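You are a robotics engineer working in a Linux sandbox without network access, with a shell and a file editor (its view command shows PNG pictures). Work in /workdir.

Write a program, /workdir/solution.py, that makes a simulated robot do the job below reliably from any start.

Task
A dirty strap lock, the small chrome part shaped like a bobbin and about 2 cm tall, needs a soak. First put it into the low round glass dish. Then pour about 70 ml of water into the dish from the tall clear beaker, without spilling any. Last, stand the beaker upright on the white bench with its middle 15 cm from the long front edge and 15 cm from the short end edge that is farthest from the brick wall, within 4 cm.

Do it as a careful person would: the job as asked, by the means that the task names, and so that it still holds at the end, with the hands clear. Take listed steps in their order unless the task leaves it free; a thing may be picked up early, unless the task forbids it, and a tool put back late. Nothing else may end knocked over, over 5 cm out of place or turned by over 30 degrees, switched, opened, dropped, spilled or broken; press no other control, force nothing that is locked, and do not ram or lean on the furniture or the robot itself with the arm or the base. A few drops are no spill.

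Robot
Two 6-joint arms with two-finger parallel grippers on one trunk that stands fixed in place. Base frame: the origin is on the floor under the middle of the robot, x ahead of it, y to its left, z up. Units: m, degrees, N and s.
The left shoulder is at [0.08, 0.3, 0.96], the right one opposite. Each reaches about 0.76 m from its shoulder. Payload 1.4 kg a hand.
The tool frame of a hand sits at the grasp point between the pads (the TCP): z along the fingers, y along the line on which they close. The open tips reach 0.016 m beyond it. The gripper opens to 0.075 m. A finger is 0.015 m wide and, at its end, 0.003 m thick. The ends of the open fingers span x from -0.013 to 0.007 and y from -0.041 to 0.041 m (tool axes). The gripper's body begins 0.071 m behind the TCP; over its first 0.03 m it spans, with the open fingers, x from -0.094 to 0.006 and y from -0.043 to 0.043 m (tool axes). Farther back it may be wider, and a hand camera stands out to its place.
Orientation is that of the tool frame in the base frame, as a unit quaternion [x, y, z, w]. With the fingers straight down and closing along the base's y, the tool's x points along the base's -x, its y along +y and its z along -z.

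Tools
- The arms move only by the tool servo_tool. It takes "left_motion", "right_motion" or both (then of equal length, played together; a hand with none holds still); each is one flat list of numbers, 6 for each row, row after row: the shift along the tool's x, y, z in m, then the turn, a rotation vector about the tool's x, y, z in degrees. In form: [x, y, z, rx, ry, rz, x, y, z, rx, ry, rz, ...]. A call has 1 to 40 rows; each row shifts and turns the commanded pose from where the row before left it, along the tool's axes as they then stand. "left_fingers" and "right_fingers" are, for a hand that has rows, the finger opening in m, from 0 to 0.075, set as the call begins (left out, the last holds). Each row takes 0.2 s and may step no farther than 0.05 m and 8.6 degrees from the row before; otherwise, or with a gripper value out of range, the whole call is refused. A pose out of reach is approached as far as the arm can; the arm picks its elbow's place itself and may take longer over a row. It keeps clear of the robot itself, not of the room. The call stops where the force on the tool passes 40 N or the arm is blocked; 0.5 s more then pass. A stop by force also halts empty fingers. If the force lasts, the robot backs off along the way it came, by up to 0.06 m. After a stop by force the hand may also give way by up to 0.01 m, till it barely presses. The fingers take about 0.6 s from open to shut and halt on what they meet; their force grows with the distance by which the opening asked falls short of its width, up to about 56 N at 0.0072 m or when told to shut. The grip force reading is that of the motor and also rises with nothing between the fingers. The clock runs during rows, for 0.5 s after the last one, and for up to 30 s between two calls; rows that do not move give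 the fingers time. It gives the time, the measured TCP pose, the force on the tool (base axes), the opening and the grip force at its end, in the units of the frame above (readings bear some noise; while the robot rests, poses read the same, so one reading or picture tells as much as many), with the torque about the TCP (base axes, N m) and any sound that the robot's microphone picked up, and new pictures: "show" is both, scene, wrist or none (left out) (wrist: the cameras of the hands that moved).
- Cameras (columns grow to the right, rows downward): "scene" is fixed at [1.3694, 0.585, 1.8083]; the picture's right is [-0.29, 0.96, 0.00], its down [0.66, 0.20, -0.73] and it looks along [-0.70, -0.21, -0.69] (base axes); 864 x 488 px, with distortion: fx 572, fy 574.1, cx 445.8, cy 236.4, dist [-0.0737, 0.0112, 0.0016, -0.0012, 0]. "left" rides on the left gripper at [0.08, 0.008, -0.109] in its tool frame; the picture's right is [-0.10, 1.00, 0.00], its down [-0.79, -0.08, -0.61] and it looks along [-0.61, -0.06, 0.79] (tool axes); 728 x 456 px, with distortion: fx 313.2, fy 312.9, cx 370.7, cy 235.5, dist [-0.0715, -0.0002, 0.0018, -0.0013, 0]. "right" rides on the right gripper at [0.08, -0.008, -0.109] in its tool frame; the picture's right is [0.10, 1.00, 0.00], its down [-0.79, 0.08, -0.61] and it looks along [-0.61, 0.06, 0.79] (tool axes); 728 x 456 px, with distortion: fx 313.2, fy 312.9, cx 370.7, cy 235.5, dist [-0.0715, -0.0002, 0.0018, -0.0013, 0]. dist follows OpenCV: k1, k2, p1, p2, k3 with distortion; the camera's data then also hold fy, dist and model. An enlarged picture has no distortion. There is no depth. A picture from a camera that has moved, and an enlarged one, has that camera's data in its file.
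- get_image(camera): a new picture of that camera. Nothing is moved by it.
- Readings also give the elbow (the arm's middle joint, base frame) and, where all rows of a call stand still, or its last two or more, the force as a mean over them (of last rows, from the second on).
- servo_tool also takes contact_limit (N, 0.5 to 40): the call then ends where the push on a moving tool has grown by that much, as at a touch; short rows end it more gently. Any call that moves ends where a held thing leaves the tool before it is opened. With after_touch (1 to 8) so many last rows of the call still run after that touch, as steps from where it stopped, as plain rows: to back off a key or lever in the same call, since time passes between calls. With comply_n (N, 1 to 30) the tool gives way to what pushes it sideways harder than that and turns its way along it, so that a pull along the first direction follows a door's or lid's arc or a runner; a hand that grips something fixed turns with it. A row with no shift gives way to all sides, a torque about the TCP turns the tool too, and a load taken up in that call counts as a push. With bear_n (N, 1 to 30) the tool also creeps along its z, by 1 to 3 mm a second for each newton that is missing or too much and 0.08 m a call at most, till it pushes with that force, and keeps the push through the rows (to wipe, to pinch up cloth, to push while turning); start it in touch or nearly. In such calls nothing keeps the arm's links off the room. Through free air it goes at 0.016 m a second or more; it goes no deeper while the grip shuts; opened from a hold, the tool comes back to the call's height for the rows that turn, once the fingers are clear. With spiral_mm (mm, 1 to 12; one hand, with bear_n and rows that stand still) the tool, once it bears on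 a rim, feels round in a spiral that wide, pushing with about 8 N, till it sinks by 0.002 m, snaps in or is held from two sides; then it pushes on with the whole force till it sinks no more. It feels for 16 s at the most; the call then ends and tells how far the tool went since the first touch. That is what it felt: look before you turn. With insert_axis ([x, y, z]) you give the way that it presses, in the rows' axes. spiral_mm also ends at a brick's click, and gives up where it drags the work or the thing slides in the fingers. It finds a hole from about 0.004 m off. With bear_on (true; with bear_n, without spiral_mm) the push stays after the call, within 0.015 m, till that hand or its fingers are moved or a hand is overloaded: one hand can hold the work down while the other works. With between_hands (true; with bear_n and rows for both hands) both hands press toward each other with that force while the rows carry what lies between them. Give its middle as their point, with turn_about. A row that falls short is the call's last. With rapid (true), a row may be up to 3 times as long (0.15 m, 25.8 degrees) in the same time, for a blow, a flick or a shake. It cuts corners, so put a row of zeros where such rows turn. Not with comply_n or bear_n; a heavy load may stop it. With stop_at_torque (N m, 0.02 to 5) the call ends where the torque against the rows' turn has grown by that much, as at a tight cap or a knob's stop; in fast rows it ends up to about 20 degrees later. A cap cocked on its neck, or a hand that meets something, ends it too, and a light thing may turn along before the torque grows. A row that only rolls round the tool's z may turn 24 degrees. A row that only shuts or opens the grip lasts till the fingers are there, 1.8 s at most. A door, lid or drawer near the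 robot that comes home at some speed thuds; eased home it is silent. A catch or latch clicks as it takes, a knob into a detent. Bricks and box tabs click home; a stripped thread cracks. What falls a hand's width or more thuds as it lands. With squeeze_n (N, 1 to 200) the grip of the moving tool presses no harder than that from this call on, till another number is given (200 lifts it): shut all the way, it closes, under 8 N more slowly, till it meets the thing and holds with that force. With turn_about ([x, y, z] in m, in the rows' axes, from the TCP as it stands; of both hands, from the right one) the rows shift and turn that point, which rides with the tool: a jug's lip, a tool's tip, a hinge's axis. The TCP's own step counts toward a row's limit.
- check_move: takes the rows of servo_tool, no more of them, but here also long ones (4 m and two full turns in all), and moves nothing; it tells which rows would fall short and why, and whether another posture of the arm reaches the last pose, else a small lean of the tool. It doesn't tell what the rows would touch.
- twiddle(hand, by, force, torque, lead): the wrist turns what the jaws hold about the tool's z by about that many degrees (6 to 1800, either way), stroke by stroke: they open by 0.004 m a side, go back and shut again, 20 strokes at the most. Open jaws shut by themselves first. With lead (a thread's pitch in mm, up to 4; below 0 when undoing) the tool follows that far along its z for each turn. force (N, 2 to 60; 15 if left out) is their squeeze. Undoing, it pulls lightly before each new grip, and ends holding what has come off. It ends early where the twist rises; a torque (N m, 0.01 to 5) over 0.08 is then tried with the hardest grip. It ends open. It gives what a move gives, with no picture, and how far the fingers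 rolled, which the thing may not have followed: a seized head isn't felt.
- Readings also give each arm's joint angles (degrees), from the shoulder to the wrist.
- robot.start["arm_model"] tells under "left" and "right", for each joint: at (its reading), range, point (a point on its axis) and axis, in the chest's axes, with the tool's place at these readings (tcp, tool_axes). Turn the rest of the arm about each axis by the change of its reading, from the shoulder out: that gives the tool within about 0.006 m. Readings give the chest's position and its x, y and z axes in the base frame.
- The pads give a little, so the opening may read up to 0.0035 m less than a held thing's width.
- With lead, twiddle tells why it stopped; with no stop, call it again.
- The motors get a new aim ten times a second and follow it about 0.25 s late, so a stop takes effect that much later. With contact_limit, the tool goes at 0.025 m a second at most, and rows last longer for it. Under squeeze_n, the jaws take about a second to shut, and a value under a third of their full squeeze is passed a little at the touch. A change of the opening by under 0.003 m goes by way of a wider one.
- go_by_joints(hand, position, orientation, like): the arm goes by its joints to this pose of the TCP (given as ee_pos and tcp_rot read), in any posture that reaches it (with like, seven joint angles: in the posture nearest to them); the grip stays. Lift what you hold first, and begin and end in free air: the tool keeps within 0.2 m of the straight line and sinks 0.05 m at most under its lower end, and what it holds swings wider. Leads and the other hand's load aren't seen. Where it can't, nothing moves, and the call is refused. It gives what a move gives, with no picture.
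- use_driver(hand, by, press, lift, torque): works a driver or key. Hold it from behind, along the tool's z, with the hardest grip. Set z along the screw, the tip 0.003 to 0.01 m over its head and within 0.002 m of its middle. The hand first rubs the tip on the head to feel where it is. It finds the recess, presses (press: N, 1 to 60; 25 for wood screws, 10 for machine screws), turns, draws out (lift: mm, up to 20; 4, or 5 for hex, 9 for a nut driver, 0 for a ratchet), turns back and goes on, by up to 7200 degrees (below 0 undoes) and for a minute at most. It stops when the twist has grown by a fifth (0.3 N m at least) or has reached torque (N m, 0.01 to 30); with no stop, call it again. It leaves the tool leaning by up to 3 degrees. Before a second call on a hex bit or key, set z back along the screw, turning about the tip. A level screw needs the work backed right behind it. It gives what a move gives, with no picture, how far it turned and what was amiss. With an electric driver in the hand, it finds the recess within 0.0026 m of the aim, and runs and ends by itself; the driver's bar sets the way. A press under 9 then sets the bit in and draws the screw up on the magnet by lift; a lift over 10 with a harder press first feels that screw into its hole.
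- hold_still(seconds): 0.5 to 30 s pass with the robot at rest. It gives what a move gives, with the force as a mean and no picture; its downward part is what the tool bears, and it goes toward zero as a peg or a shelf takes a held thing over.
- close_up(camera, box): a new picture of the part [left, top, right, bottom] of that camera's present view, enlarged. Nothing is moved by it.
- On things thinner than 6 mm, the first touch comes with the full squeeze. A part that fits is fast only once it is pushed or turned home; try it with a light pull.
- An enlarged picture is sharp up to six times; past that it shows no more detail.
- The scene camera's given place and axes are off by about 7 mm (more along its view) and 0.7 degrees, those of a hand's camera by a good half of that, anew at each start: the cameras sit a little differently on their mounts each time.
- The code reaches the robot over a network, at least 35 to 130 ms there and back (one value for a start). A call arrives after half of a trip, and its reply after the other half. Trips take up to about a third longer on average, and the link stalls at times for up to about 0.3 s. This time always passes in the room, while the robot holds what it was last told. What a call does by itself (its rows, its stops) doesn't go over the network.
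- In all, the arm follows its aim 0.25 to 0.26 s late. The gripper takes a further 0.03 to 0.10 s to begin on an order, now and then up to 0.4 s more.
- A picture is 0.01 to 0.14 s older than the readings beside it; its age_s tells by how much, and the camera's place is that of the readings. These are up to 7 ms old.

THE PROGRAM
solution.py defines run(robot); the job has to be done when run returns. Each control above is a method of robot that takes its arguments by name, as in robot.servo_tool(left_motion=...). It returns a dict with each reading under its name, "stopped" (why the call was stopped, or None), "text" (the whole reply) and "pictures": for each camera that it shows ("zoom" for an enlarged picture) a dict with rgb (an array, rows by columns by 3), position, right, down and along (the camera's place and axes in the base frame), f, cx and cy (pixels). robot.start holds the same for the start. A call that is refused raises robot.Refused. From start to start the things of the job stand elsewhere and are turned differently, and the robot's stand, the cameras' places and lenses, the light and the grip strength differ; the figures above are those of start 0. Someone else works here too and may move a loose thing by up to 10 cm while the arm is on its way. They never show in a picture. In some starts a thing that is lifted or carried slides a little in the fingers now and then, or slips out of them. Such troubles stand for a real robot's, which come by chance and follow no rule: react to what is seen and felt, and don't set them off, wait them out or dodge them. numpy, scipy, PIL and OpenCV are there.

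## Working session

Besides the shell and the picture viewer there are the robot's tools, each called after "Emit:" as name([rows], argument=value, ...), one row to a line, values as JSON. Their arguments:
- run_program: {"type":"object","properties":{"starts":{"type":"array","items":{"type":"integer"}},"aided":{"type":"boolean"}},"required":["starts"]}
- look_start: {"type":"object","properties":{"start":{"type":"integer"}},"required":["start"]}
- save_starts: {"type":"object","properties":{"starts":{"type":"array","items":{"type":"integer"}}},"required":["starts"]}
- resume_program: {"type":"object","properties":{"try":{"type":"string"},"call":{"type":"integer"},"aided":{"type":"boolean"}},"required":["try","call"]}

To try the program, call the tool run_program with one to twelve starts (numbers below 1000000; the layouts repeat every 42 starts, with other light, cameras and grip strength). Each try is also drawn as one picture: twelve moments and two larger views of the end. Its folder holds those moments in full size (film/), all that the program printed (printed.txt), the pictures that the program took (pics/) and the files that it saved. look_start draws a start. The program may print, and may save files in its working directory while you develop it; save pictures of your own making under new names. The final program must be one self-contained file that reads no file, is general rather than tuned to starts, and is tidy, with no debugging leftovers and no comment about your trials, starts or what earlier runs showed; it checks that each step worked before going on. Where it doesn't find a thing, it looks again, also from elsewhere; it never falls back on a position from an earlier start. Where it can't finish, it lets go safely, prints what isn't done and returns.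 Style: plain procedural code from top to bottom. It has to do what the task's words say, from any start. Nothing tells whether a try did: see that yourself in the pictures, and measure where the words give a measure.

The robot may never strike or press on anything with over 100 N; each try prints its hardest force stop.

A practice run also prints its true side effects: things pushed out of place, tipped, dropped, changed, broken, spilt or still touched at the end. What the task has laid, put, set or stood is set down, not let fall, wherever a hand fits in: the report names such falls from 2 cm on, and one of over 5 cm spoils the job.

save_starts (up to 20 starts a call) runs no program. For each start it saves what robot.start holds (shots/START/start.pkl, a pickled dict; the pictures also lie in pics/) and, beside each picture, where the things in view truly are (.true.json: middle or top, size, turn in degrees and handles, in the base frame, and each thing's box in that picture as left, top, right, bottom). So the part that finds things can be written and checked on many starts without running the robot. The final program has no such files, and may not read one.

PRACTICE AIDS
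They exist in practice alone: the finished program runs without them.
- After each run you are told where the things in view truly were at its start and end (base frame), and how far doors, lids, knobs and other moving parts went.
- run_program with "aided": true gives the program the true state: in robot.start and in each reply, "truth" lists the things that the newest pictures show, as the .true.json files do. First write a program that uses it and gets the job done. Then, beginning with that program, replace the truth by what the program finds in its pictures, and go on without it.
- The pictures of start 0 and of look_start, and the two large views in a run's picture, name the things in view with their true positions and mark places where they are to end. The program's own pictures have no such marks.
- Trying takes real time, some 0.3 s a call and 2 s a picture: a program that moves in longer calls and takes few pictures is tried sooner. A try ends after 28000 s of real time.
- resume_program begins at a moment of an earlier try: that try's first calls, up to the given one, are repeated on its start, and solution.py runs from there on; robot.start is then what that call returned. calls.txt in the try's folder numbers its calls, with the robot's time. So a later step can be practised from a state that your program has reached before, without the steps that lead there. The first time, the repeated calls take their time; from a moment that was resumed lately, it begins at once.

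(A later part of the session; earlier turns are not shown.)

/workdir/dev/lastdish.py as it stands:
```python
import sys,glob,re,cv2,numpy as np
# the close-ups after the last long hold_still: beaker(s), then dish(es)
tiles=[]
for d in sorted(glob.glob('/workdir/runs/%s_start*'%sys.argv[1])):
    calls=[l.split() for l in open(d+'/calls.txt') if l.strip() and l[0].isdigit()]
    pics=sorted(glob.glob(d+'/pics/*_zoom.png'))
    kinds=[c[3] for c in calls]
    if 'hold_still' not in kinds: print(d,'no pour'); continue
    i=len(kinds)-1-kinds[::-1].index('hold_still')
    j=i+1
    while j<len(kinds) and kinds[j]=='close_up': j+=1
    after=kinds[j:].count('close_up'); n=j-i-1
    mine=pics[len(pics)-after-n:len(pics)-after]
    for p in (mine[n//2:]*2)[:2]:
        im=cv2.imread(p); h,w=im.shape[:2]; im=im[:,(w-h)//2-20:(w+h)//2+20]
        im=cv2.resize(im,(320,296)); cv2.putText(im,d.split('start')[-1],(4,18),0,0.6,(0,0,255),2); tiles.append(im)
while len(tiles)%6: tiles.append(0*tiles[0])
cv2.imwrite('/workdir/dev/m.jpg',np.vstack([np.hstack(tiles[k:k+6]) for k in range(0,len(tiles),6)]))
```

View /workdir/dev/m.jpg

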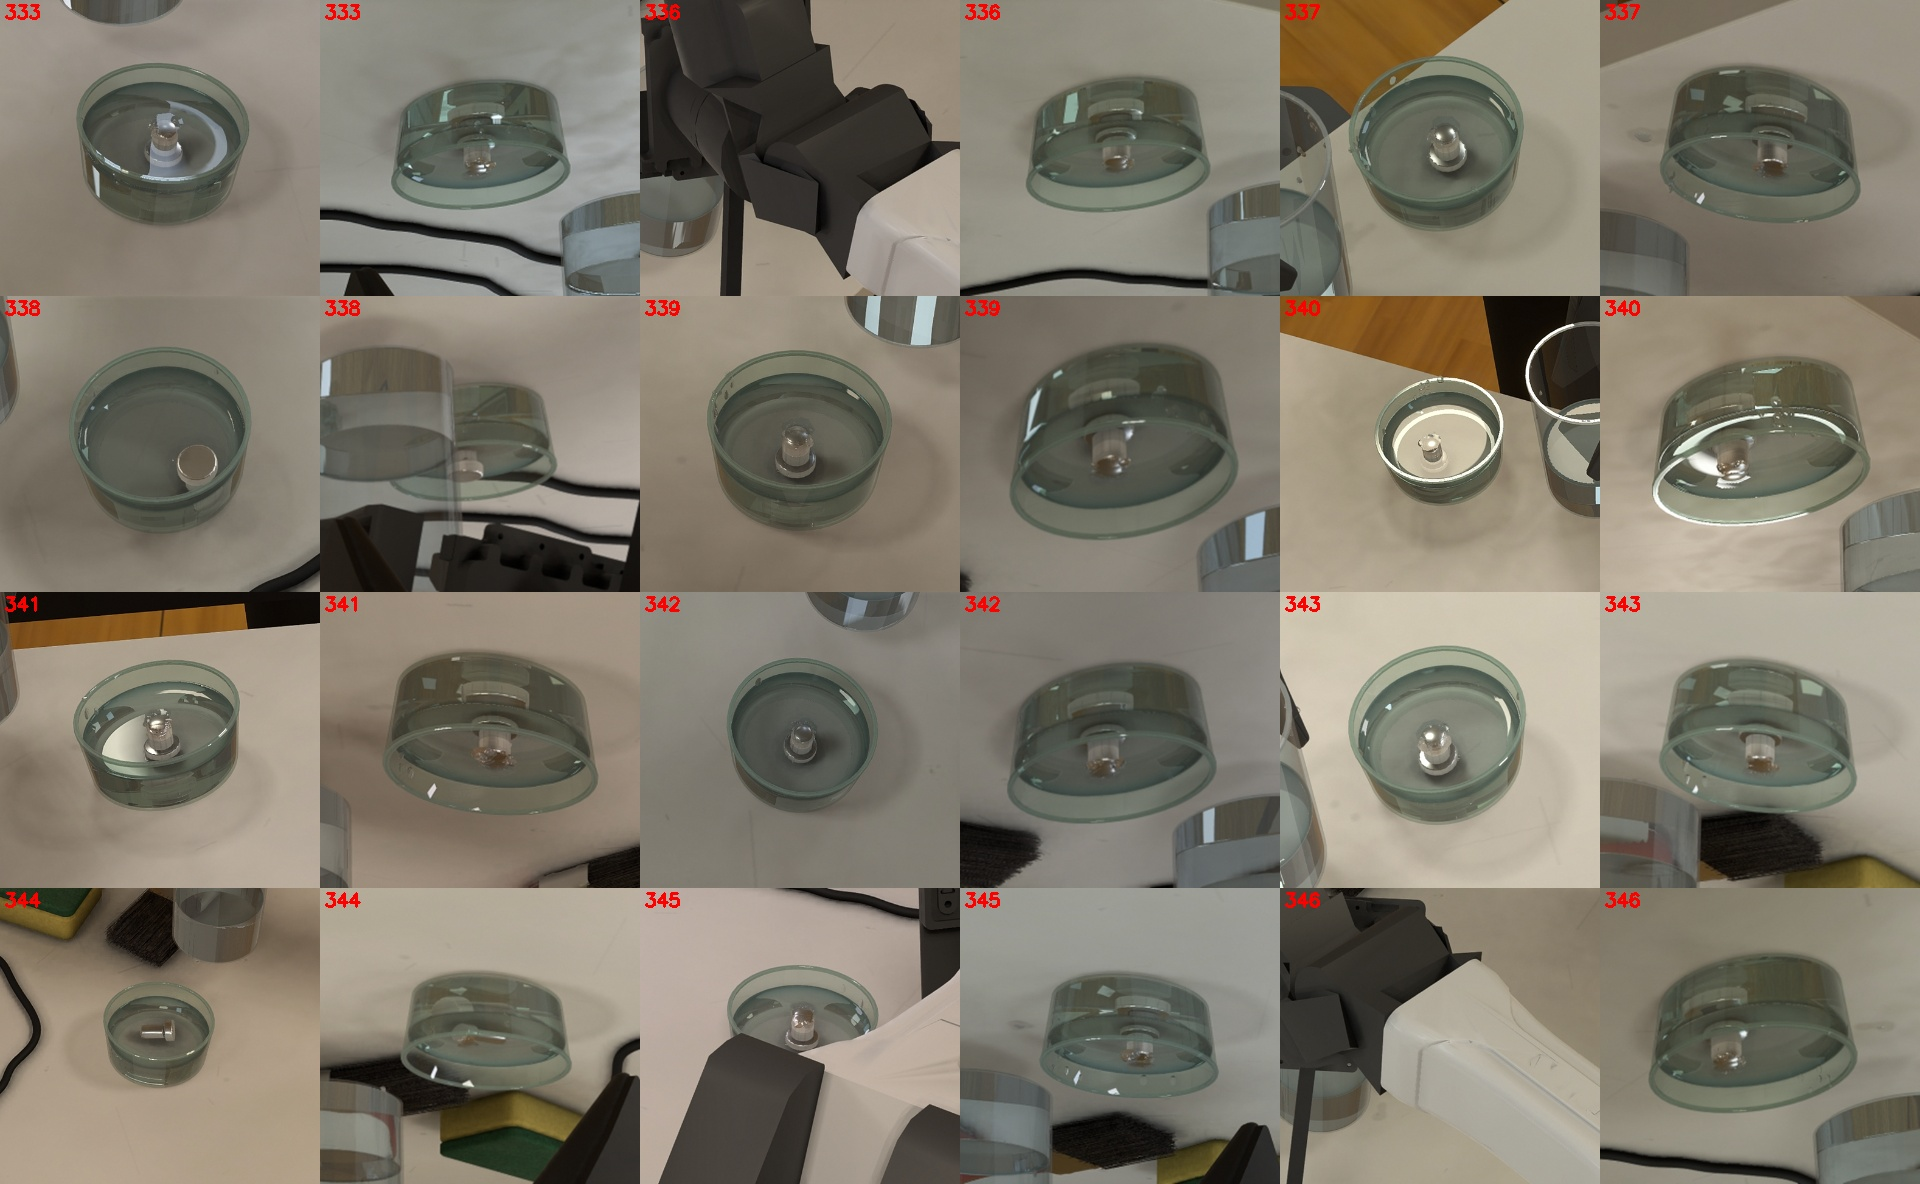

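Emit:
run_program(starts=[347,348,349,350,351,352,353,354,355,356,357,358])

```text
start 347: the program ran to its end; ended at 278 s after 230 calls; force stops 0; side effects: none; picture: runs/043_start347/film.png
truly, at the start (base frame, m): chrome strap lock middle [0.525, 0.047, 0.952], turned -101.0 degrees; glass cleaning dish middle [0.554, -0.087, 0.958], turned 89.0 degrees; beaker of water middle [0.596, 0.197, 0.995], turned -134.0 degrees; bench front strip top [0.565, 0.13, 0.94], turned 0.0 degrees; dusting brush middle [0.72, -0.28, 0.948], turned 90.0 degrees
truly, at the end (base frame, m): chrome strap lock middle [0.561, -0.087, 0.956], turned -113.0 degrees; glass cleaning dish middle [0.554, -0.087, 0.958], turned 89.0 degrees; beaker of water middle [0.582, -0.317, 0.995], turned 171.0 degrees; bench front strip top [0.565, 0.13, 0.94], turned 0.0 degrees
truly, parts that move: tuner input socket turns from 0 (shut) to 360 (open) degrees: 0 at the start, 0 to 0 on the way, 0 at the end
The beaker holds 181 ml
Looking again: the right hand doesn't see the strap lock where it was
68 ml have been poured
Done

start 348: the program ran to its end; ended at 221 s after 169 calls; force stops 0; side effects: none; picture: runs/043_start348/film.png
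truly, at the start (base frame, m): chrome strap lock middle [0.514, 0.168, 0.952], turned -142.0 degrees; glass cleaning dish middle [0.608, 0.033, 0.958], turned 154.0 degrees; beaker of water middle [0.559, 0.391, 0.995], turned 3.0 degrees; open-ended spanner middle [0.765, -0.179, 0.941], turned 5.0 degrees; dusting brush middle [0.72, -0.03, 0.948], turned 90.0 degrees
truly, at the end (base frame, m): chrome strap lock middle [0.61, 0.029, 0.956], turned -153.0 degrees; glass cleaning dish middle [0.608, 0.033, 0.958], turned 154.0 degrees; beaker of water middle [0.59, -0.075, 0.995], turned -43.0 degrees; bench front strip top [0.565, 0.38, 0.94], turned 0.0 degrees
The beaker holds 182 ml
70 ml have been poured
Done

start 349: the program ran to its end; ended at 289 s after 232 calls; force stops 0; side effects: none; picture: runs/043_start349/film.png
truly, at the start (base frame, m): chrome strap lock middle [0.492, 0.062, 0.952], turned -96.0 degrees; glass cleaning dish middle [0.553, -0.025, 0.958], turned 20.0 degrees; beaker of water middle [0.58, 0.156, 0.995], turned 170.0 degrees; bench front strip top [0.565, 0.23, 0.94], turned 0.0 degrees; dusting brush middle [0.72, -0.18, 0.948], turned 90.0 degrees
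truly, at the end (base frame, m): chrome strap lock middle [0.558, -0.021, 0.956], turned -95.0 degrees; glass cleaning dish middle [0.553, -0.025, 0.958], turned 20.0 degrees; beaker of water middle [0.585, -0.233, 0.995], turned 121.0 degrees; bench front strip top [0.565, 0.23, 0.94], turned 0.0 degrees
The beaker holds 181 ml
Looking again: the right hand doesn't see the strap lock where it was
68 ml have been poured
Done

start 350: the program ran to its end; ended at 238 s after 197 calls; force stops 0; side effects: none; picture: runs/043_start350/film.png
truly, at the start (base frame, m): chrome strap lock middle [0.515, -0.017, 0.952], turned -110.0 degrees; glass cleaning dish middle [0.599, -0.109, 0.958], turned -113.0 degrees; beaker of water middle [0.626, 0.296, 0.995], turned -156.0 degrees; bench front strip top [0.565, 0.23, 0.94], turned 0.0 degrees; dusting brush middle [0.72, -0.18, 0.948], turned 90.0 degrees
truly, at the end (base frame, m): chrome strap lock middle [0.607, -0.11, 0.956], turned -121.0 degrees; glass cleaning dish middle [0.599, -0.109, 0.958], turned -113.0 degrees; beaker of water middle [0.583, -0.207, 0.995], turned 169.0 degrees; bench front strip top [0.565, 0.23, 0.94], turned 0.0 degrees
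truly, parts that move: tuner input socket turns from 0 (shut) to 360 (open) degrees: 0 at the start, 0 to 0 on the way, 0 at the end; amplifier volume knob turns from 0 (shut) to 300 (open) degrees: 0 at the start, 0 to 0 on the way, 0 at the end; amplifier gain knob turns from 0 (shut) to 300 (open) degrees: 150 at the start, 150 to 150 on the way, 150 at the end; amplifier power key slides from 0 (shut) to 2 (open) mm: -0 at the start, -0 to -0 on the way, -0 at the end; tuner power key slides from 0 (shut) to 2 (open) mm: -0 at the start, -0 to -0 on the way, -0 at the end
The beaker holds 182 ml
65 ml have been poured
Done

start 351: the program ran to its end; ended at 356 s after 308 calls; force stops 0; side effects: none; picture: runs/043_start351/film.png
truly, at the start (base frame, m): chrome strap lock middle [0.668, 0.303, 0.952], turned 178.0 degrees; glass cleaning dish middle [0.554, 0.082, 0.958], turned -61.0 degrees; beaker of water middle [0.598, 0.341, 0.995], turned 98.0 degrees; bench front strip top [0.615, 0.38, 0.94], turned 0.0 degrees; open-ended spanner middle [0.815, -0.179, 0.941], turned 5.0 degrees
truly, at the end (base frame, m): chrome strap lock middle [0.556, 0.08, 0.956], turned 161.0 degrees; glass cleaning dish middle [0.554, 0.082, 0.958], turned -61.0 degrees; beaker of water middle [0.638, -0.061, 0.995], turned 62.0 degrees; bench front strip top [0.615, 0.38, 0.94], turned 0.0 degrees
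The beaker holds 182 ml
Looking again: the left hand doesn't see the strap lock where it was
Looking again: the beaker has slid in the fingers
70 ml have been poured
Done

start 352: the program ran to its end; ended at 256 s after 221 calls; force stops 0; side effects: none; picture: runs/043_start352/film.png
truly, at the start (base frame, m): chrome strap lock middle [0.552, 0.116, 0.952], turned -22.0 degrees; glass cleaning dish middle [0.581, 0.024, 0.958], turned -35.0 degrees; beaker of water middle [0.622, 0.34, 0.995], turned 71.0 degrees; bench front strip top [0.565, 0.33, 0.94], turned 0.0 degrees
truly, at the end (base frame, m): chrome strap lock middle [0.581, 0.018, 0.956], turned -13.0 degrees; glass cleaning dish middle [0.579, 0.024, 0.958], turned -37.0 degrees; beaker of water middle [0.582, -0.105, 0.995], turned 25.0 degrees; bench front strip top [0.565, 0.33, 0.94], turned 0.0 degrees
truly, parts that move: amplifier power key slides from 0 (shut) to 2 (open) mm: -0 at the start, -0 to -0 on the way, -0 at the end; amplifier volume knob turns from 0 (shut) to 300 (open) degrees: 0 at the start, 0 to 0 on the way, 0 at the end; tuner input socket turns from 0 (shut) to 360 (open) degrees: 0 at the start, 0 to 0 on the way, 0 at the end
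The beaker holds 181 ml
66 ml have been poured
Done

start 353: the program ran to its end; ended at 304 s after 256 calls; force stops 0; side effects: none; picture: runs/043_start353/film.png
truly, at the start (base frame, m): chrome strap lock middle [0.519, 0.218, 0.952], turned 50.0 degrees; glass cleaning dish middle [0.667, 0.138, 0.958], turned 45.0 degrees; beaker of water middle [0.597, 0.274, 0.995], turned -92.0 degrees; bench front strip top [0.615, 0.38, 0.94], turned 0.0 degrees; open-ended spanner middle [0.815, -0.179, 0.941], turned 5.0 degrees
truly, at the end (base frame, m): chrome strap lock middle [0.669, 0.136, 0.956], turned 75.0 degrees; glass cleaning dish middle [0.667, 0.138, 0.958], turned 45.0 degrees; beaker of water middle [0.635, -0.069, 0.995], turned -134.0 degrees; bench front strip top [0.615, 0.38, 0.94], turned 0.0 degrees
The beaker holds 182 ml
Looking again: the left hand doesn't see the strap lock where it was
72 ml have been poured
Done

start 354: the program ran to its end; ended at 261 s after 196 calls; force stops 0; side effects: none; picture: runs/043_start354/film.png
truly, at the start (base frame, m): chrome strap lock middle [0.468, -0.006, 0.952], turned -65.0 degrees; glass cleaning dish middle [0.619, -0.136, 0.958], turned 96.0 degrees; beaker of water middle [0.637, 0.186, 0.995], turned -90.0 degrees; bench front strip top [0.565, 0.13, 0.94], turned 0.0 degrees; dusting brush middle [0.72, -0.28, 0.948], turned 90.0 degrees
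truly, at the end (base frame, m): chrome strap lock middle [0.626, -0.134, 0.956], turned -84.0 degrees; glass cleaning dish middle [0.619, -0.136, 0.958], turned 96.0 degrees; beaker of water middle [0.584, -0.308, 0.995], turned -145.0 degrees; bench front strip top [0.565, 0.13, 0.94], turned 0.0 degrees
truly, parts that move: tuner input socket turns from 0 (shut) to 360 (open) degrees: 0 at the start, 0 to 0 on the way, 0 at the end; amplifier volume knob turns from 0 (shut) to 300 (open) degrees: 0 at the start, 0 to 0 on the way, 0 at the end; amplifier gain knob turns from 0 (shut) to 300 (open) degrees: 150 at the start, 150 to 150 on the way, 150 at the end; amplifier power key slides from 0 (shut) to 2 (open) mm: -0 at the start, -0 to -0 on the way, -0 at the end
The beaker holds 182 ml
67 ml have been poured
Done

start 355: the program ran to its end; ended at 246 s after 220 calls; force stops 0; side effects: none; picture: runs/043_start355/film.png
truly, at the start (base frame, m): chrome strap lock middle [0.614, 0.107, 0.952], turned 142.0 degrees; glass cleaning dish middle [0.657, 0.209, 0.958], turned 64.0 degrees; beaker of water middle [0.597, 0.349, 0.995], turned -52.0 degrees; bench front strip top [0.615, 0.33, 0.94], turned 0.0 degrees
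truly, at the end (base frame, m): chrome strap lock middle [0.662, 0.209, 0.956], turned 130.0 degrees; glass cleaning dish middle [0.657, 0.209, 0.958], turned 64.0 degrees; beaker of water middle [0.637, -0.118, 0.995], turned -110.0 degrees; bench front strip top [0.615, 0.33, 0.94], turned 0.0 degrees
The beaker holds 182 ml
68 ml have been poured
Done

start 356: the program ran to its end; ended at 248 s after 205 calls; force stops 0; side effects: none; picture: runs/043_start356/film.png
truly, at the start (base frame, m): chrome strap lock middle [0.547, 0.005, 0.952], turned 148.0 degrees; glass cleaning dish middle [0.578, -0.166, 0.958], turned 64.0 degrees; beaker of water middle [0.768, 0.133, 0.995], turned 117.0 degrees; bench front strip top [0.774, 0.117, 0.94], turned -45.0 degrees; open-ended spanner middle [0.521, -0.42, 0.941], turned -40.0 degrees; dusting brush middle [0.594, -0.283, 0.948], turned 45.0 degrees
truly, at the end (base frame, m): chrome strap lock middle [0.576, -0.166, 0.956], turned 139.0 degrees; glass cleaning dish middle [0.578, -0.166, 0.958], turned 64.0 degrees; beaker of water middle [0.478, -0.211, 0.995], turned 84.0 degrees; bench front strip top [0.774, 0.117, 0.94], turned -45.0 degrees; open-ended spanner middle [0.521, -0.42, 0.941], turned -40.0 degrees; dusting brush middle [0.594, -0.283, 0.948], turned 45.0 degrees
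The beaker holds 182 ml
70 ml have been poured
Done

start 357: the program ran to its end; ended at 252 s after 214 calls; force stops 0; side effects: none; picture: runs/043_start357/film.png
truly, at the start (base frame, m): chrome strap lock middle [0.467, 0.131, 0.952], turned 62.0 degrees; glass cleaning dish middle [0.578, 0.143, 0.958], turned -51.0 degrees; beaker of water middle [0.592, 0.293, 0.995], turned 64.0 degrees; bench front strip top [0.565, 0.33, 0.94], turned 0.0 degrees
truly, at the end (base frame, m): chrome strap lock middle [0.583, 0.143, 0.956], turned 68.0 degrees; glass cleaning dish middle [0.578, 0.143, 0.958], turned -51.0 degrees; beaker of water middle [0.587, -0.121, 0.995], turned 19.0 degrees; bench front strip top [0.565, 0.33, 0.94], turned 0.0 degrees
The beaker holds 180 ml
Looking again: the left hand doesn't see the beaker where it was
68 ml have been poured
Done

start 358: the program ran to its end; ended at 333 s after 260 calls; force stops 0; side effects: none; picture: runs/043_start358/film.png
truly, at the start (base frame, m): chrome strap lock middle [0.674, 0.096, 0.952], turned -135.0 degrees; glass cleaning dish middle [0.662, -0.097, 0.958], turned -41.0 degrees; beaker of water middle [0.802, 0.166, 0.995], turned 47.0 degrees; bench front strip top [0.715, 0.18, 0.94], turned 0.0 degrees
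truly, at the end (base frame, m): chrome strap lock middle [0.671, -0.095, 0.952], turned -113.0 degrees; glass cleaning dish middle [0.662, -0.097, 0.958], turned -41.0 degrees; beaker of water middle [0.742, -0.257, 0.995], turned 12.0 degrees; bench front strip top [0.715, 0.18, 0.94], turned 0.0 degrees
truly, parts that move: amplifier power key slides from 0 (shut) to 2 (open) mm: -0 at the start, -0 to -0 on the way, -0 at the end; amplifier volume knob turns from 0 (shut) to 300 (open) degrees: 0 at the start, 0 to 0 on the way, 0 at the end; amplifier gain knob turns from 0 (shut) to 300 (open) degrees: 150 at the start, 150 to 150 on the way, 150 at the end
The beaker holds 180 ml
Looking again: the fingers missed the strap lock
Looking again: the left hand doesn't see the beaker where it was
Looking again: a move is out of reach
Looking again: the beaker has slid in the fingers
67 ml have been poured
Done
```

Emit:
run_program(starts=[359,360,361,362,363,364,365,366,367,368,369,370])

```text
start 359: the program ran to its end; ended at 247 s after 206 calls; force stops 0; side effects: none; picture: runs/044_start359/film.png
truly, at the start (base frame, m): chrome strap lock middle [0.548, 0.157, 0.952], turned -145.0 degrees; glass cleaning dish middle [0.658, -0.036, 0.958], turned -16.0 degrees; beaker of water middle [0.632, 0.101, 0.995], turned -145.0 degrees; bench front strip top [0.615, 0.18, 0.94], turned 0.0 degrees
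truly, at the end (base frame, m): chrome strap lock middle [0.672, -0.044, 0.952], turned -57.0 degrees; glass cleaning dish middle [0.658, -0.036, 0.958], turned -16.0 degrees; beaker of water middle [0.634, -0.269, 0.995], turned -177.0 degrees; bench front strip top [0.615, 0.18, 0.94], turned 0.0 degrees
The beaker holds 182 ml
Looking again: the fingers missed the strap lock
66 ml have been poured
Done

start 360: the program ran to its end; ended at 230 s after 184 calls; force stops 0; side effects: none; picture: runs/044_start360/film.png
truly, at the start (base frame, m): chrome strap lock middle [0.624, 0.247, 0.952], turned 51.0 degrees; glass cleaning dish middle [0.505, 0.083, 0.958], turned 128.0 degrees; beaker of water middle [0.478, 0.238, 0.995], turned -96.0 degrees; bench front strip top [0.515, 0.38, 0.94], turned 0.0 degrees; open-ended spanner middle [0.715, -0.179, 0.941], turned 5.0 degrees; dusting brush middle [0.67, -0.03, 0.948], turned 90.0 degrees
truly, at the end (base frame, m): chrome strap lock middle [0.504, 0.084, 0.956], turned 87.0 degrees; glass cleaning dish middle [0.505, 0.083, 0.958], turned 128.0 degrees; beaker of water middle [0.523, -0.073, 0.995], turned -126.0 degrees; bench front strip top [0.515, 0.38, 0.94], turned 0.0 degrees
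The beaker holds 180 ml
68 ml have been poured
Done

start 361: the program ran to its end; ended at 302 s after 261 calls; force stops 0; side effects: none; picture: runs/044_start361/film.png
truly, at the start (base frame, m): chrome strap lock middle [0.468, 0.141, 0.952], turned -149.0 degrees; glass cleaning dish middle [0.562, 0.02, 0.958], turned 43.0 degrees; beaker of water middle [0.618, 0.23, 0.995], turned 58.0 degrees
truly, at the end (base frame, m): chrome strap lock middle [0.563, 0.015, 0.956], turned -157.0 degrees; glass cleaning dish middle [0.562, 0.02, 0.958], turned 43.0 degrees; beaker of water middle [0.582, -0.118, 0.995], turned 12.0 degrees; bench front strip top [0.565, 0.33, 0.94], turned 0.0 degrees
The beaker holds 180 ml
Looking again: the beaker has slid in the fingers
Looking again: the beaker has slid in the fingers
Looking again: the beaker has slid in the fingers
70 ml have been poured
Done

start 362: the program ran to its end; ended at 291 s after 240 calls; force stops 0; side effects: none; picture: runs/044_start362/film.png
truly, at the start (base frame, m): chrome strap lock middle [0.584, -0.07, 0.952], turned 92.0 degrees; glass cleaning dish middle [0.712, 0.024, 0.958], turned 94.0 degrees; beaker of water middle [0.619, 0.141, 0.995], turned -32.0 degrees; bench front strip top [0.615, 0.18, 0.94], turned 0.0 degrees
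truly, at the end (base frame, m): chrome strap lock middle [0.733, 0.02, 0.957], turned 21.0 degrees; glass cleaning dish middle [0.712, 0.024, 0.958], turned 94.0 degrees; beaker of water middle [0.636, -0.263, 0.995], turned -75.0 degrees; bench front strip top [0.615, 0.18, 0.94], turned 0.0 degrees
truly, parts that move: amplifier power key slides from 0 (shut) to 2 (open) mm: -0 at the start, -0 to -0 on the way, -0 at the end; amplifier volume knob turns from 0 (shut) to 300 (open) degrees: 0 at the start, 0 to 0 on the way, 0 at the end
The beaker holds 181 ml
68 ml have been poured
Done

start 363: the program ran to its end; ended at 211 s after 190 calls; force stops 0; side effects: none; picture: runs/044_start363/film.png
truly, at the start (base frame, m): chrome strap lock middle [0.428, 0.054, 0.952], turned 141.0 degrees; glass cleaning dish middle [0.494, -0.031, 0.958], turned 105.0 degrees; beaker of water middle [0.51, 0.142, 0.995], turned 80.0 degrees; bench front strip top [0.515, 0.18, 0.94], turned 0.0 degrees
truly, at the end (base frame, m): chrome strap lock middle [0.494, -0.032, 0.956], turned 148.0 degrees; glass cleaning dish middle [0.494, -0.031, 0.958], turned 105.0 degrees; beaker of water middle [0.534, -0.268, 0.995], turned 40.0 degrees; bench front strip top [0.515, 0.18, 0.94], turned 0.0 degrees; dusting brush middle [0.67, -0.23, 0.948], turned 90.0 degrees; open-ended spanner middle [0.715, -0.379, 0.941], turned 5.0 degrees
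The beaker holds 182 ml
70 ml have been poured
Done

start 364: the program ran to its end; ended at 296 s after 235 calls; force stops 0; side effects: none; picture: runs/044_start364/film.png
truly, at the start (base frame, m): chrome strap lock middle [0.509, -0.004, 0.952], turned -73.0 degrees; glass cleaning dish middle [0.548, -0.079, 0.958], turned 17.0 degrees; beaker of water middle [0.676, 0.168, 0.995], turned -116.0 degrees; bench front strip top [0.615, 0.18, 0.94], turned 0.0 degrees
truly, at the end (base frame, m): chrome strap lock middle [0.55, -0.082, 0.956], turned -67.0 degrees; glass cleaning dish middle [0.548, -0.079, 0.958], turned 17.0 degrees; beaker of water middle [0.639, -0.279, 0.995], turned -175.0 degrees; bench front strip top [0.615, 0.18, 0.94], turned 0.0 degrees
truly, parts that move: amplifier power key slides from 0 (shut) to 2 (open) mm: -0 at the start, -0 to -0 on the way, -0 at the end; amplifier volume knob turns from 0 (shut) to 300 (open) degrees: 0 at the start, 0 to 0 on the way, 0 at the end
The beaker holds 180 ml
Looking again: the beaker has slid in the fingers
66 ml have been poured
Done

start 365: the program ran to its end; ended at 261 s after 210 calls; force stops 0; side effects: none; picture: runs/044_start365/film.png
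truly, at the start (base frame, m): chrome strap lock middle [0.528, 0.134, 0.952], turned -58.0 degrees; glass cleaning dish middle [0.578, -0.052, 0.958], turned 60.0 degrees; beaker of water middle [0.652, 0.327, 0.995], turned -120.0 degrees; bench front strip top [0.565, 0.28, 0.94], turned 0.0 degrees
truly, at the end (base frame, m): chrome strap lock middle [0.584, -0.049, 0.956], turned -79.0 degrees; glass cleaning dish middle [0.578, -0.052, 0.958], turned 60.0 degrees; beaker of water middle [0.587, -0.17, 0.995], turned -174.0 degrees; bench front strip top [0.565, 0.28, 0.94], turned 0.0 degrees
truly, parts that move: tuner input socket turns from 0 (shut) to 360 (open) degrees: 0 at the start, 0 to 0 on the way, 0 at the end; tuner power key slides from 0 (shut) to 2 (open) mm: -0 at the start, -0 to -0 on the way, -0 at the end; amplifier volume knob turns from 0 (shut) to 300 (open) degrees: 0 at the start, 0 to 0 on the way, 0 at the end; amplifier power key slides from 0 (shut) to 2 (open) mm: -0 at the start, -0 to -0 on the way, -0 at the end; amplifier gain knob turns from 0 (shut) to 300 (open) degrees: 150 at the start, 150 to 150 on the way, 150 at the end
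The beaker holds 182 ml
68 ml have been poured
Done

start 366: the program ran to its end; ended at 223 s after 186 calls; force stops 0; side effects: none; picture: runs/044_start366/film.png
truly, at the start (base frame, m): chrome strap lock middle [0.607, 0.147, 0.952], turned -50.0 degrees; glass cleaning dish middle [0.479, 0.03, 0.958], turned 166.0 degrees; beaker of water middle [0.433, 0.211, 0.995], turned -131.0 degrees; bench front strip top [0.515, 0.28, 0.94], turned 0.0 degrees; open-ended spanner middle [0.715, -0.279, 0.941], turned 5.0 degrees; dusting brush middle [0.67, -0.13, 0.948], turned 90.0 degrees
truly, at the end (base frame, m): chrome strap lock middle [0.483, 0.029, 0.956], turned -94.0 degrees; glass cleaning dish middle [0.479, 0.03, 0.958], turned 167.0 degrees; beaker of water middle [0.534, -0.17, 0.995], turned -174.0 degrees; bench front strip top [0.515, 0.28, 0.94], turned 0.0 degrees
The beaker holds 182 ml
72 ml have been poured
Done

start 367: the program ran to its end; ended at 304 s after 250 calls; force stops 0; side effects: none; picture: runs/044_start367/film.png
truly, at the start (base frame, m): chrome strap lock middle [0.488, 0.205, 0.952], turned -112.0 degrees; glass cleaning dish middle [0.511, -0.021, 0.958], turned -130.0 degrees; beaker of water middle [0.542, 0.271, 0.995], turned 3.0 degrees; bench front strip top [0.565, 0.23, 0.94], turned 0.0 degrees; dusting brush middle [0.72, -0.18, 0.948], turned 90.0 degrees
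truly, at the end (base frame, m): chrome strap lock middle [0.513, -0.022, 0.956], turned -130.0 degrees; glass cleaning dish middle [0.511, -0.021, 0.958], turned -130.0 degrees; beaker of water middle [0.584, -0.217, 0.995], turned -52.0 degrees; bench front strip top [0.565, 0.23, 0.94], turned 0.0 degrees
The beaker holds 182 ml
Looking again: the left hand doesn't see the strap lock where it was
72 ml have been poured
Done

start 368: the program ran to its end; ended at 217 s after 173 calls; force stops 0; side effects: none; picture: runs/044_start368/film.png
truly, at the start (base frame, m): chrome strap lock middle [0.501, 0.179, 0.952], turned 128.0 degrees; glass cleaning dish middle [0.616, 0.02, 0.958], turned -178.0 degrees; beaker of water middle [0.6, 0.297, 0.995], turned 100.0 degrees; bench front strip top [0.565, 0.33, 0.94], turned 0.0 degrees
truly, at the end (base frame, m): chrome strap lock middle [0.619, 0.015, 0.956], turned 115.0 degrees; glass cleaning dish middle [0.615, 0.02, 0.958], turned -180.0 degrees; beaker of water middle [0.587, -0.124, 0.995], turned 53.0 degrees; bench front strip top [0.565, 0.33, 0.94], turned 0.0 degrees
The beaker holds 182 ml
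68 ml have been poured
Done

start 369: the program ran to its end; ended at 219 s after 190 calls; force stops 0; side effects: none; picture: runs/044_start369/film.png
truly, at the start (base frame, m): chrome strap lock middle [0.599, -0.162, 0.952], turned 39.0 degrees; glass cleaning dish middle [0.687, -0.053, 0.958], turned -4.0 degrees; beaker of water middle [0.698, 0.069, 0.995], turned 73.0 degrees; bench front strip top [0.615, 0.08, 0.94], turned 0.0 degrees
truly, at the end (base frame, m): chrome strap lock middle [0.703, -0.043, 0.956], turned 53.0 degrees; glass cleaning dish middle [0.687, -0.053, 0.958], turned -4.0 degrees; beaker of water middle [0.626, -0.367, 0.995], turned 42.0 degrees; bench front strip top [0.615, 0.08, 0.94], turned 0.0 degrees
truly, parts that move: amplifier power key slides from 0 (shut) to 2 (open) mm: -0 at the start, -0 to -0 on the way, -0 at the end; amplifier volume knob turns from 0 (shut) to 300 (open) degrees: 0 at the start, 0 to 0 on the way, 0 at the end; amplifier gain knob turns from 0 (shut) to 300 (open) degrees: 150 at the start, 150 to 150 on the way, 150 at the end
The beaker holds 180 ml
66 ml have been poured
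Done

start 370: the program ran to its end; ended at 268 s after 217 calls; force stops 0; side effects: none; picture: runs/044_start370/film.png
truly, at the start (base frame, m): chrome strap lock middle [0.564, 0.113, 0.952], turned 44.0 degrees; glass cleaning dish middle [0.564, -0.046, 0.958], turned 135.0 degrees; beaker of water middle [0.702, 0.027, 0.995], turned 8.0 degrees; bench front strip top [0.615, 0.18, 0.94], turned 0.0 degrees
truly, at the end (base frame, m): chrome strap lock middle [0.571, -0.053, 0.956], turned 31.0 degrees; glass cleaning dish middle [0.564, -0.046, 0.958], turned 135.0 degrees; beaker of water middle [0.634, -0.266, 0.995], turned -24.0 degrees; bench front strip top [0.615, 0.18, 0.94], turned 0.0 degrees
truly, parts that move: amplifier power key slides from 0 (shut) to 2 (open) mm: -0 at the start, -0 to -0 on the way, -0 at the end
The beaker holds 181 ml
67 ml have been poured
Done
```

Emit:
run_program(starts=[371,372,373,374,375,376,377,378,379,380,381,382])

```text
start 371: the program ran to its end; ended at 44 s after 43 calls; force stops 0; side effects: none; picture: runs/045_start371/film.png
truly, at the start (base frame, m): chrome strap lock middle [0.804, 0.091, 0.952], turned -6.0 degrees; glass cleaning dish middle [0.752, -0.006, 0.958], turned 88.0 degrees; beaker of water middle [0.824, 0.196, 0.995], turned 3.0 degrees; bench front strip top [0.916, 0.187, 0.94], turned -45.0 degrees; open-ended spanner middle [0.662, -0.349, 0.941], turned -40.0 degrees; dusting brush middle [0.735, -0.212, 0.948], turned 45.0 degrees
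truly, at the end (base frame, m): chrome strap lock middle [0.804, 0.091, 0.952], turned -6.0 degrees; glass cleaning dish middle [0.752, -0.006, 0.958], turned 88.0 degrees; beaker of water middle [0.824, 0.196, 0.995], turned 3.0 degrees; bench front strip top [0.916, 0.187, 0.94], turned -45.0 degrees; open-ended spanner middle [0.662, -0.349, 0.941], turned -40.0 degrees
The beaker holds 180 ml
Not done: putting the strap lock into the dish, pouring the water, standing the beaker at its place (no way was found to move the strap lock within the arms' reach)

start 372: the program ran to its end; ended at 262 s after 217 calls; force stops 0; side effects: none; picture: runs/045_start372/film.png
truly, at the start (base frame, m): chrome strap lock middle [0.586, 0.076, 0.952], turned 94.0 degrees; glass cleaning dish middle [0.625, -0.131, 0.958], turned 46.0 degrees; beaker of water middle [0.711, 0.161, 0.995], turned 78.0 degrees; bench front strip top [0.615, 0.18, 0.94], turned 0.0 degrees
truly, at the end (base frame, m): chrome strap lock middle [0.635, -0.132, 0.956], turned 76.0 degrees; glass cleaning dish middle [0.625, -0.131, 0.958], turned 47.0 degrees; beaker of water middle [0.636, -0.268, 0.995], turned 30.0 degrees; bench front strip top [0.615, 0.18, 0.94], turned 0.0 degrees
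truly, parts that move: amplifier power key slides from 0 (shut) to 2 (open) mm: -0 at the start, -0 to -0 on the way, -0 at the end; amplifier volume knob turns from 0 (shut) to 300 (open) degrees: 0 at the start, 0 to 0 on the way, 0 at the end; amplifier gain knob turns from 0 (shut) to 300 (open) degrees: 150 at the start, 150 to 150 on the way, 150 at the end
The beaker holds 184 ml
68 ml have been poured
Done

start 373: the program ran to its end; ended at 211 s after 180 calls; force stops 0; side effects: none; picture: runs/045_start373/film.png
truly, at the start (base frame, m): chrome strap lock middle [0.658, 0.245, 0.952], turned 20.0 degrees; glass cleaning dish middle [0.489, 0.074, 0.958], turned -87.0 degrees; beaker of water middle [0.497, 0.247, 0.995], turned 126.0 degrees; bench front strip top [0.565, 0.33, 0.94], turned 0.0 degrees
truly, at the end (base frame, m): glass cleaning dish middle [0.489, 0.074, 0.958], turned -87.0 degrees; beaker of water middle [0.59, -0.121, 0.995], turned 92.0 degrees; bench front strip top [0.565, 0.33, 0.94], turned 0.0 degrees
truly, parts that move: amplifier power key slides from 0 (shut) to 2 (open) mm: -0 at the start, -0 to -0 on the way, -0 at the end
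The beaker holds 181 ml
68 ml have been poured
Done

start 374: the program ran to its end; ended at 249 s after 195 calls; force stops 0; side effects: none; picture: runs/045_start374/film.png
truly, at the start (base frame, m): chrome strap lock middle [0.532, -0.01, 0.952], turned 3.0 degrees; glass cleaning dish middle [0.453, -0.081, 0.958], turned -62.0 degrees; beaker of water middle [0.56, 0.247, 0.995], turned 101.0 degrees; bench front strip top [0.465, 0.23, 0.94], turned 0.0 degrees; open-ended spanner middle [0.665, -0.329, 0.941], turned 5.0 degrees; red lead plug middle [0.68, 0.542, 0.947], turned 0.0 degrees
truly, at the end (base frame, m): chrome strap lock middle [0.457, -0.088, 0.956], turned 3.0 degrees; glass cleaning dish middle [0.453, -0.081, 0.958], turned -62.0 degrees; beaker of water middle [0.477, -0.208, 0.995], turned 53.0 degrees; bench front strip top [0.465, 0.23, 0.94], turned 0.0 degrees; open-ended spanner middle [0.665, -0.329, 0.941], turned 5.0 degrees; dusting brush middle [0.62, -0.18, 0.948], turned 90.0 degrees; red lead plug middle [0.68, 0.542, 0.947], turned 0.0 degrees
truly, parts that move: tuner input socket turns from 0 (shut) to 360 (open) degrees: 0 at the start, 0 to 0 on the way, 0 at the end; amplifier volume knob turns from 0 (shut) to 300 (open) degrees: 0 at the start, 0 to 0 on the way, 0 at the end; amplifier power key slides from 0 (shut) to 2 (open) mm: -0 at the start, -0 to -0 on the way, -0 at the end; tuner power key slides from 0 (shut) to 2 (open) mm: -0 at the start, -0 to -0 on the way, -0 at the end; amplifier gain knob turns from 0 (shut) to 300 (open) degrees: 150 at the start, 150 to 150 on the way, 150 at the end
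The beaker holds 181 ml
68 ml have been poured
Done

start 375: the program ran to its end; ended at 260 s after 220 calls; force stops 0; side effects: none; picture: runs/045_start375/film.png
truly, at the start (base frame, m): chrome strap lock middle [0.514, 0.133, 0.952], turned 29.0 degrees; glass cleaning dish middle [0.586, 0.121, 0.958], turned -93.0 degrees; beaker of water middle [0.57, 0.351, 0.995], turned -158.0 degrees; bench front strip top [0.565, 0.33, 0.94], turned 0.0 degrees
truly, at the end (base frame, m): chrome strap lock middle [0.589, 0.123, 0.956], turned 34.0 degrees; glass cleaning dish middle [0.586, 0.121, 0.958], turned -93.0 degrees; beaker of water middle [0.583, -0.119, 0.995], turned 158.0 degrees; bench front strip top [0.565, 0.33, 0.94], turned 0.0 degrees
The beaker holds 182 ml
Looking again: the left hand doesn't see the strap lock where it was
68 ml have been poured
Done

start 376: the program ran to its end; ended at 317 s after 267 calls; force stops 0; side effects: none; picture: runs/045_start376/film.png
truly, at the start (base frame, m): chrome strap lock middle [0.499, 0.206, 0.952], turned -27.0 degrees; glass cleaning dish middle [0.588, 0.187, 0.958], turned -175.0 degrees; beaker of water middle [0.587, 0.319, 0.995], turned 19.0 degrees; bench front strip top [0.565, 0.33, 0.94], turned 0.0 degrees
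truly, at the end (base frame, m): chrome strap lock middle [0.588, 0.189, 0.956], turned -34.0 degrees; glass cleaning dish middle [0.588, 0.187, 0.958], turned -175.0 degrees; beaker of water middle [0.585, -0.125, 0.995], turned -14.0 degrees; bench front strip top [0.565, 0.33, 0.94], turned 0.0 degrees
The beaker holds 180 ml
Looking again: the beaker has slid in the fingers
Looking again: the beaker has slid in the fingers
67 ml have been poured
Done

start 377: the program ran to its end; ended at 251 s after 212 calls; force stops 0; side effects: none; picture: runs/045_start377/film.png
truly, at the start (base frame, m): chrome strap lock middle [0.582, 0.206, 0.952], turned -122.0 degrees; glass cleaning dish middle [0.677, 0.221, 0.958], turned -97.0 degrees; beaker of water middle [0.636, 0.363, 0.995], turned 78.0 degrees; bench front strip top [0.615, 0.38, 0.94], turned 0.0 degrees; open-ended spanner middle [0.815, -0.179, 0.941], turned 5.0 degrees
truly, at the end (base frame, m): glass cleaning dish middle [0.677, 0.221, 0.958], turned -97.0 degrees; beaker of water middle [0.641, -0.066, 0.995], turned 26.0 degrees; bench front strip top [0.615, 0.38, 0.94], turned 0.0 degrees
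truly, parts that move: amplifier power key slides from 0 (shut) to 2 (open) mm: -0 at the start, -0 to -0 on the way, -0 at the end
The beaker holds 182 ml
74 ml have been poured
Done

start 378: the program ran to its end; ended at 266 s after 196 calls; force stops 0; side effects: none; picture: runs/045_start378/film.png
truly, at the start (base frame, m): chrome strap lock middle [0.672, 0.16, 0.952], turned 163.0 degrees; glass cleaning dish middle [0.625, 0.031, 0.958], turned 33.0 degrees; beaker of water middle [0.636, 0.274, 0.995], turned -97.0 degrees; bench front strip top [0.665, 0.33, 0.94], turned 0.0 degrees
truly, at the end (base frame, m): chrome strap lock middle [0.641, 0.025, 0.952], turned 41.0 degrees; glass cleaning dish middle [0.625, 0.031, 0.958], turned 33.0 degrees; beaker of water middle [0.685, -0.116, 0.995], turned -134.0 degrees; bench front strip top [0.665, 0.33, 0.94], turned 0.0 degrees
The beaker holds 182 ml
69 ml have been poured
Done

start 379: the program ran to its end; ended at 211 s after 183 calls; force stops 0; side effects: none; picture: runs/045_start379/film.png
truly, at the start (base frame, m): chrome strap lock middle [0.524, 0.079, 0.952], turned 35.0 degrees; glass cleaning dish middle [0.534, -0.067, 0.958], turned -114.0 degrees; beaker of water middle [0.613, 0.08, 0.995], turned -156.0 degrees; bench front strip top [0.615, 0.18, 0.94], turned 0.0 degrees
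truly, at the end (base frame, m): chrome strap lock middle [0.539, -0.067, 0.956], turned 35.0 degrees; glass cleaning dish middle [0.534, -0.067, 0.958], turned -114.0 degrees; beaker of water middle [0.634, -0.257, 0.995], turned 178.0 degrees; bench front strip top [0.615, 0.18, 0.94], turned 0.0 degrees
The beaker holds 182 ml
66 ml have been poured
Done

start 380: the program ran to its end; ended at 262 s after 205 calls; force stops 0; side effects: none; picture: runs/045_start380/film.png
truly, at the start (base frame, m): chrome strap lock middle [0.555, -0.029, 0.952], turned 138.0 degrees; glass cleaning dish middle [0.692, 0.029, 0.958], turned 42.0 degrees; beaker of water middle [0.59, 0.197, 0.995], turned 6.0 degrees; bench front strip top [0.615, 0.18, 0.94], turned 0.0 degrees
truly, at the end (base frame, m): chrome strap lock middle [0.701, 0.023, 0.952], turned -8.0 degrees; glass cleaning dish middle [0.692, 0.029, 0.958], turned 42.0 degrees; beaker of water middle [0.632, -0.271, 0.995], turned -45.0 degrees; bench front strip top [0.615, 0.18, 0.94], turned 0.0 degrees
truly, parts that move: amplifier power key slides from 0 (shut) to 2 (open) mm: -0 at the start, -0 to -0 on the way, -0 at the end; amplifier volume knob turns from 0 (shut) to 300 (open) degrees: 0 at the start, 0 to 0 on the way, 0 at the end; amplifier gain knob turns from 0 (shut) to 300 (open) degrees: 150 at the start, 150 to 150 on the way, 150 at the end
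The beaker holds 181 ml
67 ml have been poured
Done

start 381: the program ran to its end; ended at 264 s after 233 calls; force stops 0; side effects: none; picture: runs/045_start381/film.png
truly, at the start (base frame, m): chrome strap lock middle [0.445, 0.136, 0.952], turned 74.0 degrees; glass cleaning dish middle [0.501, -0.042, 0.958], turned -136.0 degrees; beaker of water middle [0.605, 0.222, 0.995], turned -41.0 degrees; bench front strip top [0.515, 0.28, 0.94], turned 0.0 degrees; open-ended spanner middle [0.715, -0.279, 0.941], turned 5.0 degrees; dusting brush middle [0.67, -0.13, 0.948], turned 90.0 degrees
truly, at the end (base frame, m): chrome strap lock middle [0.508, -0.039, 0.956], turned 56.0 degrees; glass cleaning dish middle [0.501, -0.042, 0.958], turned -136.0 degrees; beaker of water middle [0.528, -0.177, 0.995], turned -86.0 degrees; bench front strip top [0.515, 0.28, 0.94], turned 0.0 degrees
truly, parts that move: amplifier power key slides from 0 (shut) to 2 (open) mm: -0 at the start, -0 to -0 on the way, -0 at the end; amplifier volume knob turns from 0 (shut) to 300 (open) degrees: 0 at the start, 0 to 0 on the way, 0 at the end
The beaker holds 182 ml
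66 ml have been poured
Done

start 382: the program ran to its end; ended at 207 s after 171 calls; force stops 0; side effects: none; picture: runs/045_start382/film.png
truly, at the start (base frame, m): chrome strap lock middle [0.594, 0.227, 0.952], turned -79.0 degrees; glass cleaning dish middle [0.443, 0.118, 0.958], turned -82.0 degrees; beaker of water middle [0.493, 0.364, 0.995], turned -111.0 degrees; bench front strip top [0.515, 0.33, 0.94], turned 0.0 degrees; open-ended spanner middle [0.715, -0.229, 0.941], turned 5.0 degrees; dusting brush middle [0.67, -0.08, 0.948], turned 90.0 degrees
truly, at the end (base frame, m): glass cleaning dish middle [0.443, 0.118, 0.958], turned -82.0 degrees; beaker of water middle [0.539, -0.125, 0.995], turned -160.0 degrees; bench front strip top [0.515, 0.33, 0.94], turned 0.0 degrees
truly, parts that move: amplifier power key slides from 0 (shut) to 2 (open) mm: -0 at the start, -0 to -0 on the way, -0 at the end
The beaker holds 181 ml
67 ml have been poured
Done
```

```bash
cd /workdir; for r in 043 044 045; do python dev/lastdish.py $r; python -c "
import cv2; im=cv2.imread('dev/m.jpg'); cv2.imwrite('dev/m$r.jpg',cv2.resize(im,None,fx=0.72,fy=0.72,interpolation=cv2.INTER_AREA))"; done; cmp solution.py runs/045_start382/solution.py && cmp solution.py runs/042_start333/solution.py && echo same; for k in 'has slid' 'left the tool' 'missed' "where it was" 'Not done' '^Done'; do echo "$k: $(grep -l "$k" runs/04[2-5]_*/printed.txt | wc -l)"; done; grep -h 'been poured' runs/04[2-5]_*/printed.txt | sort -n | sed -n '1p;$p'; grep -c '#D' solution.py
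```

```text
/workdir/runs/045_start371 no pour
same
has slid: 7
left the tool: 1
missed: 2
where it was: 11
Not done: 1
^Done: 47
65 ml have been poured
74 ml have been poured
0
```

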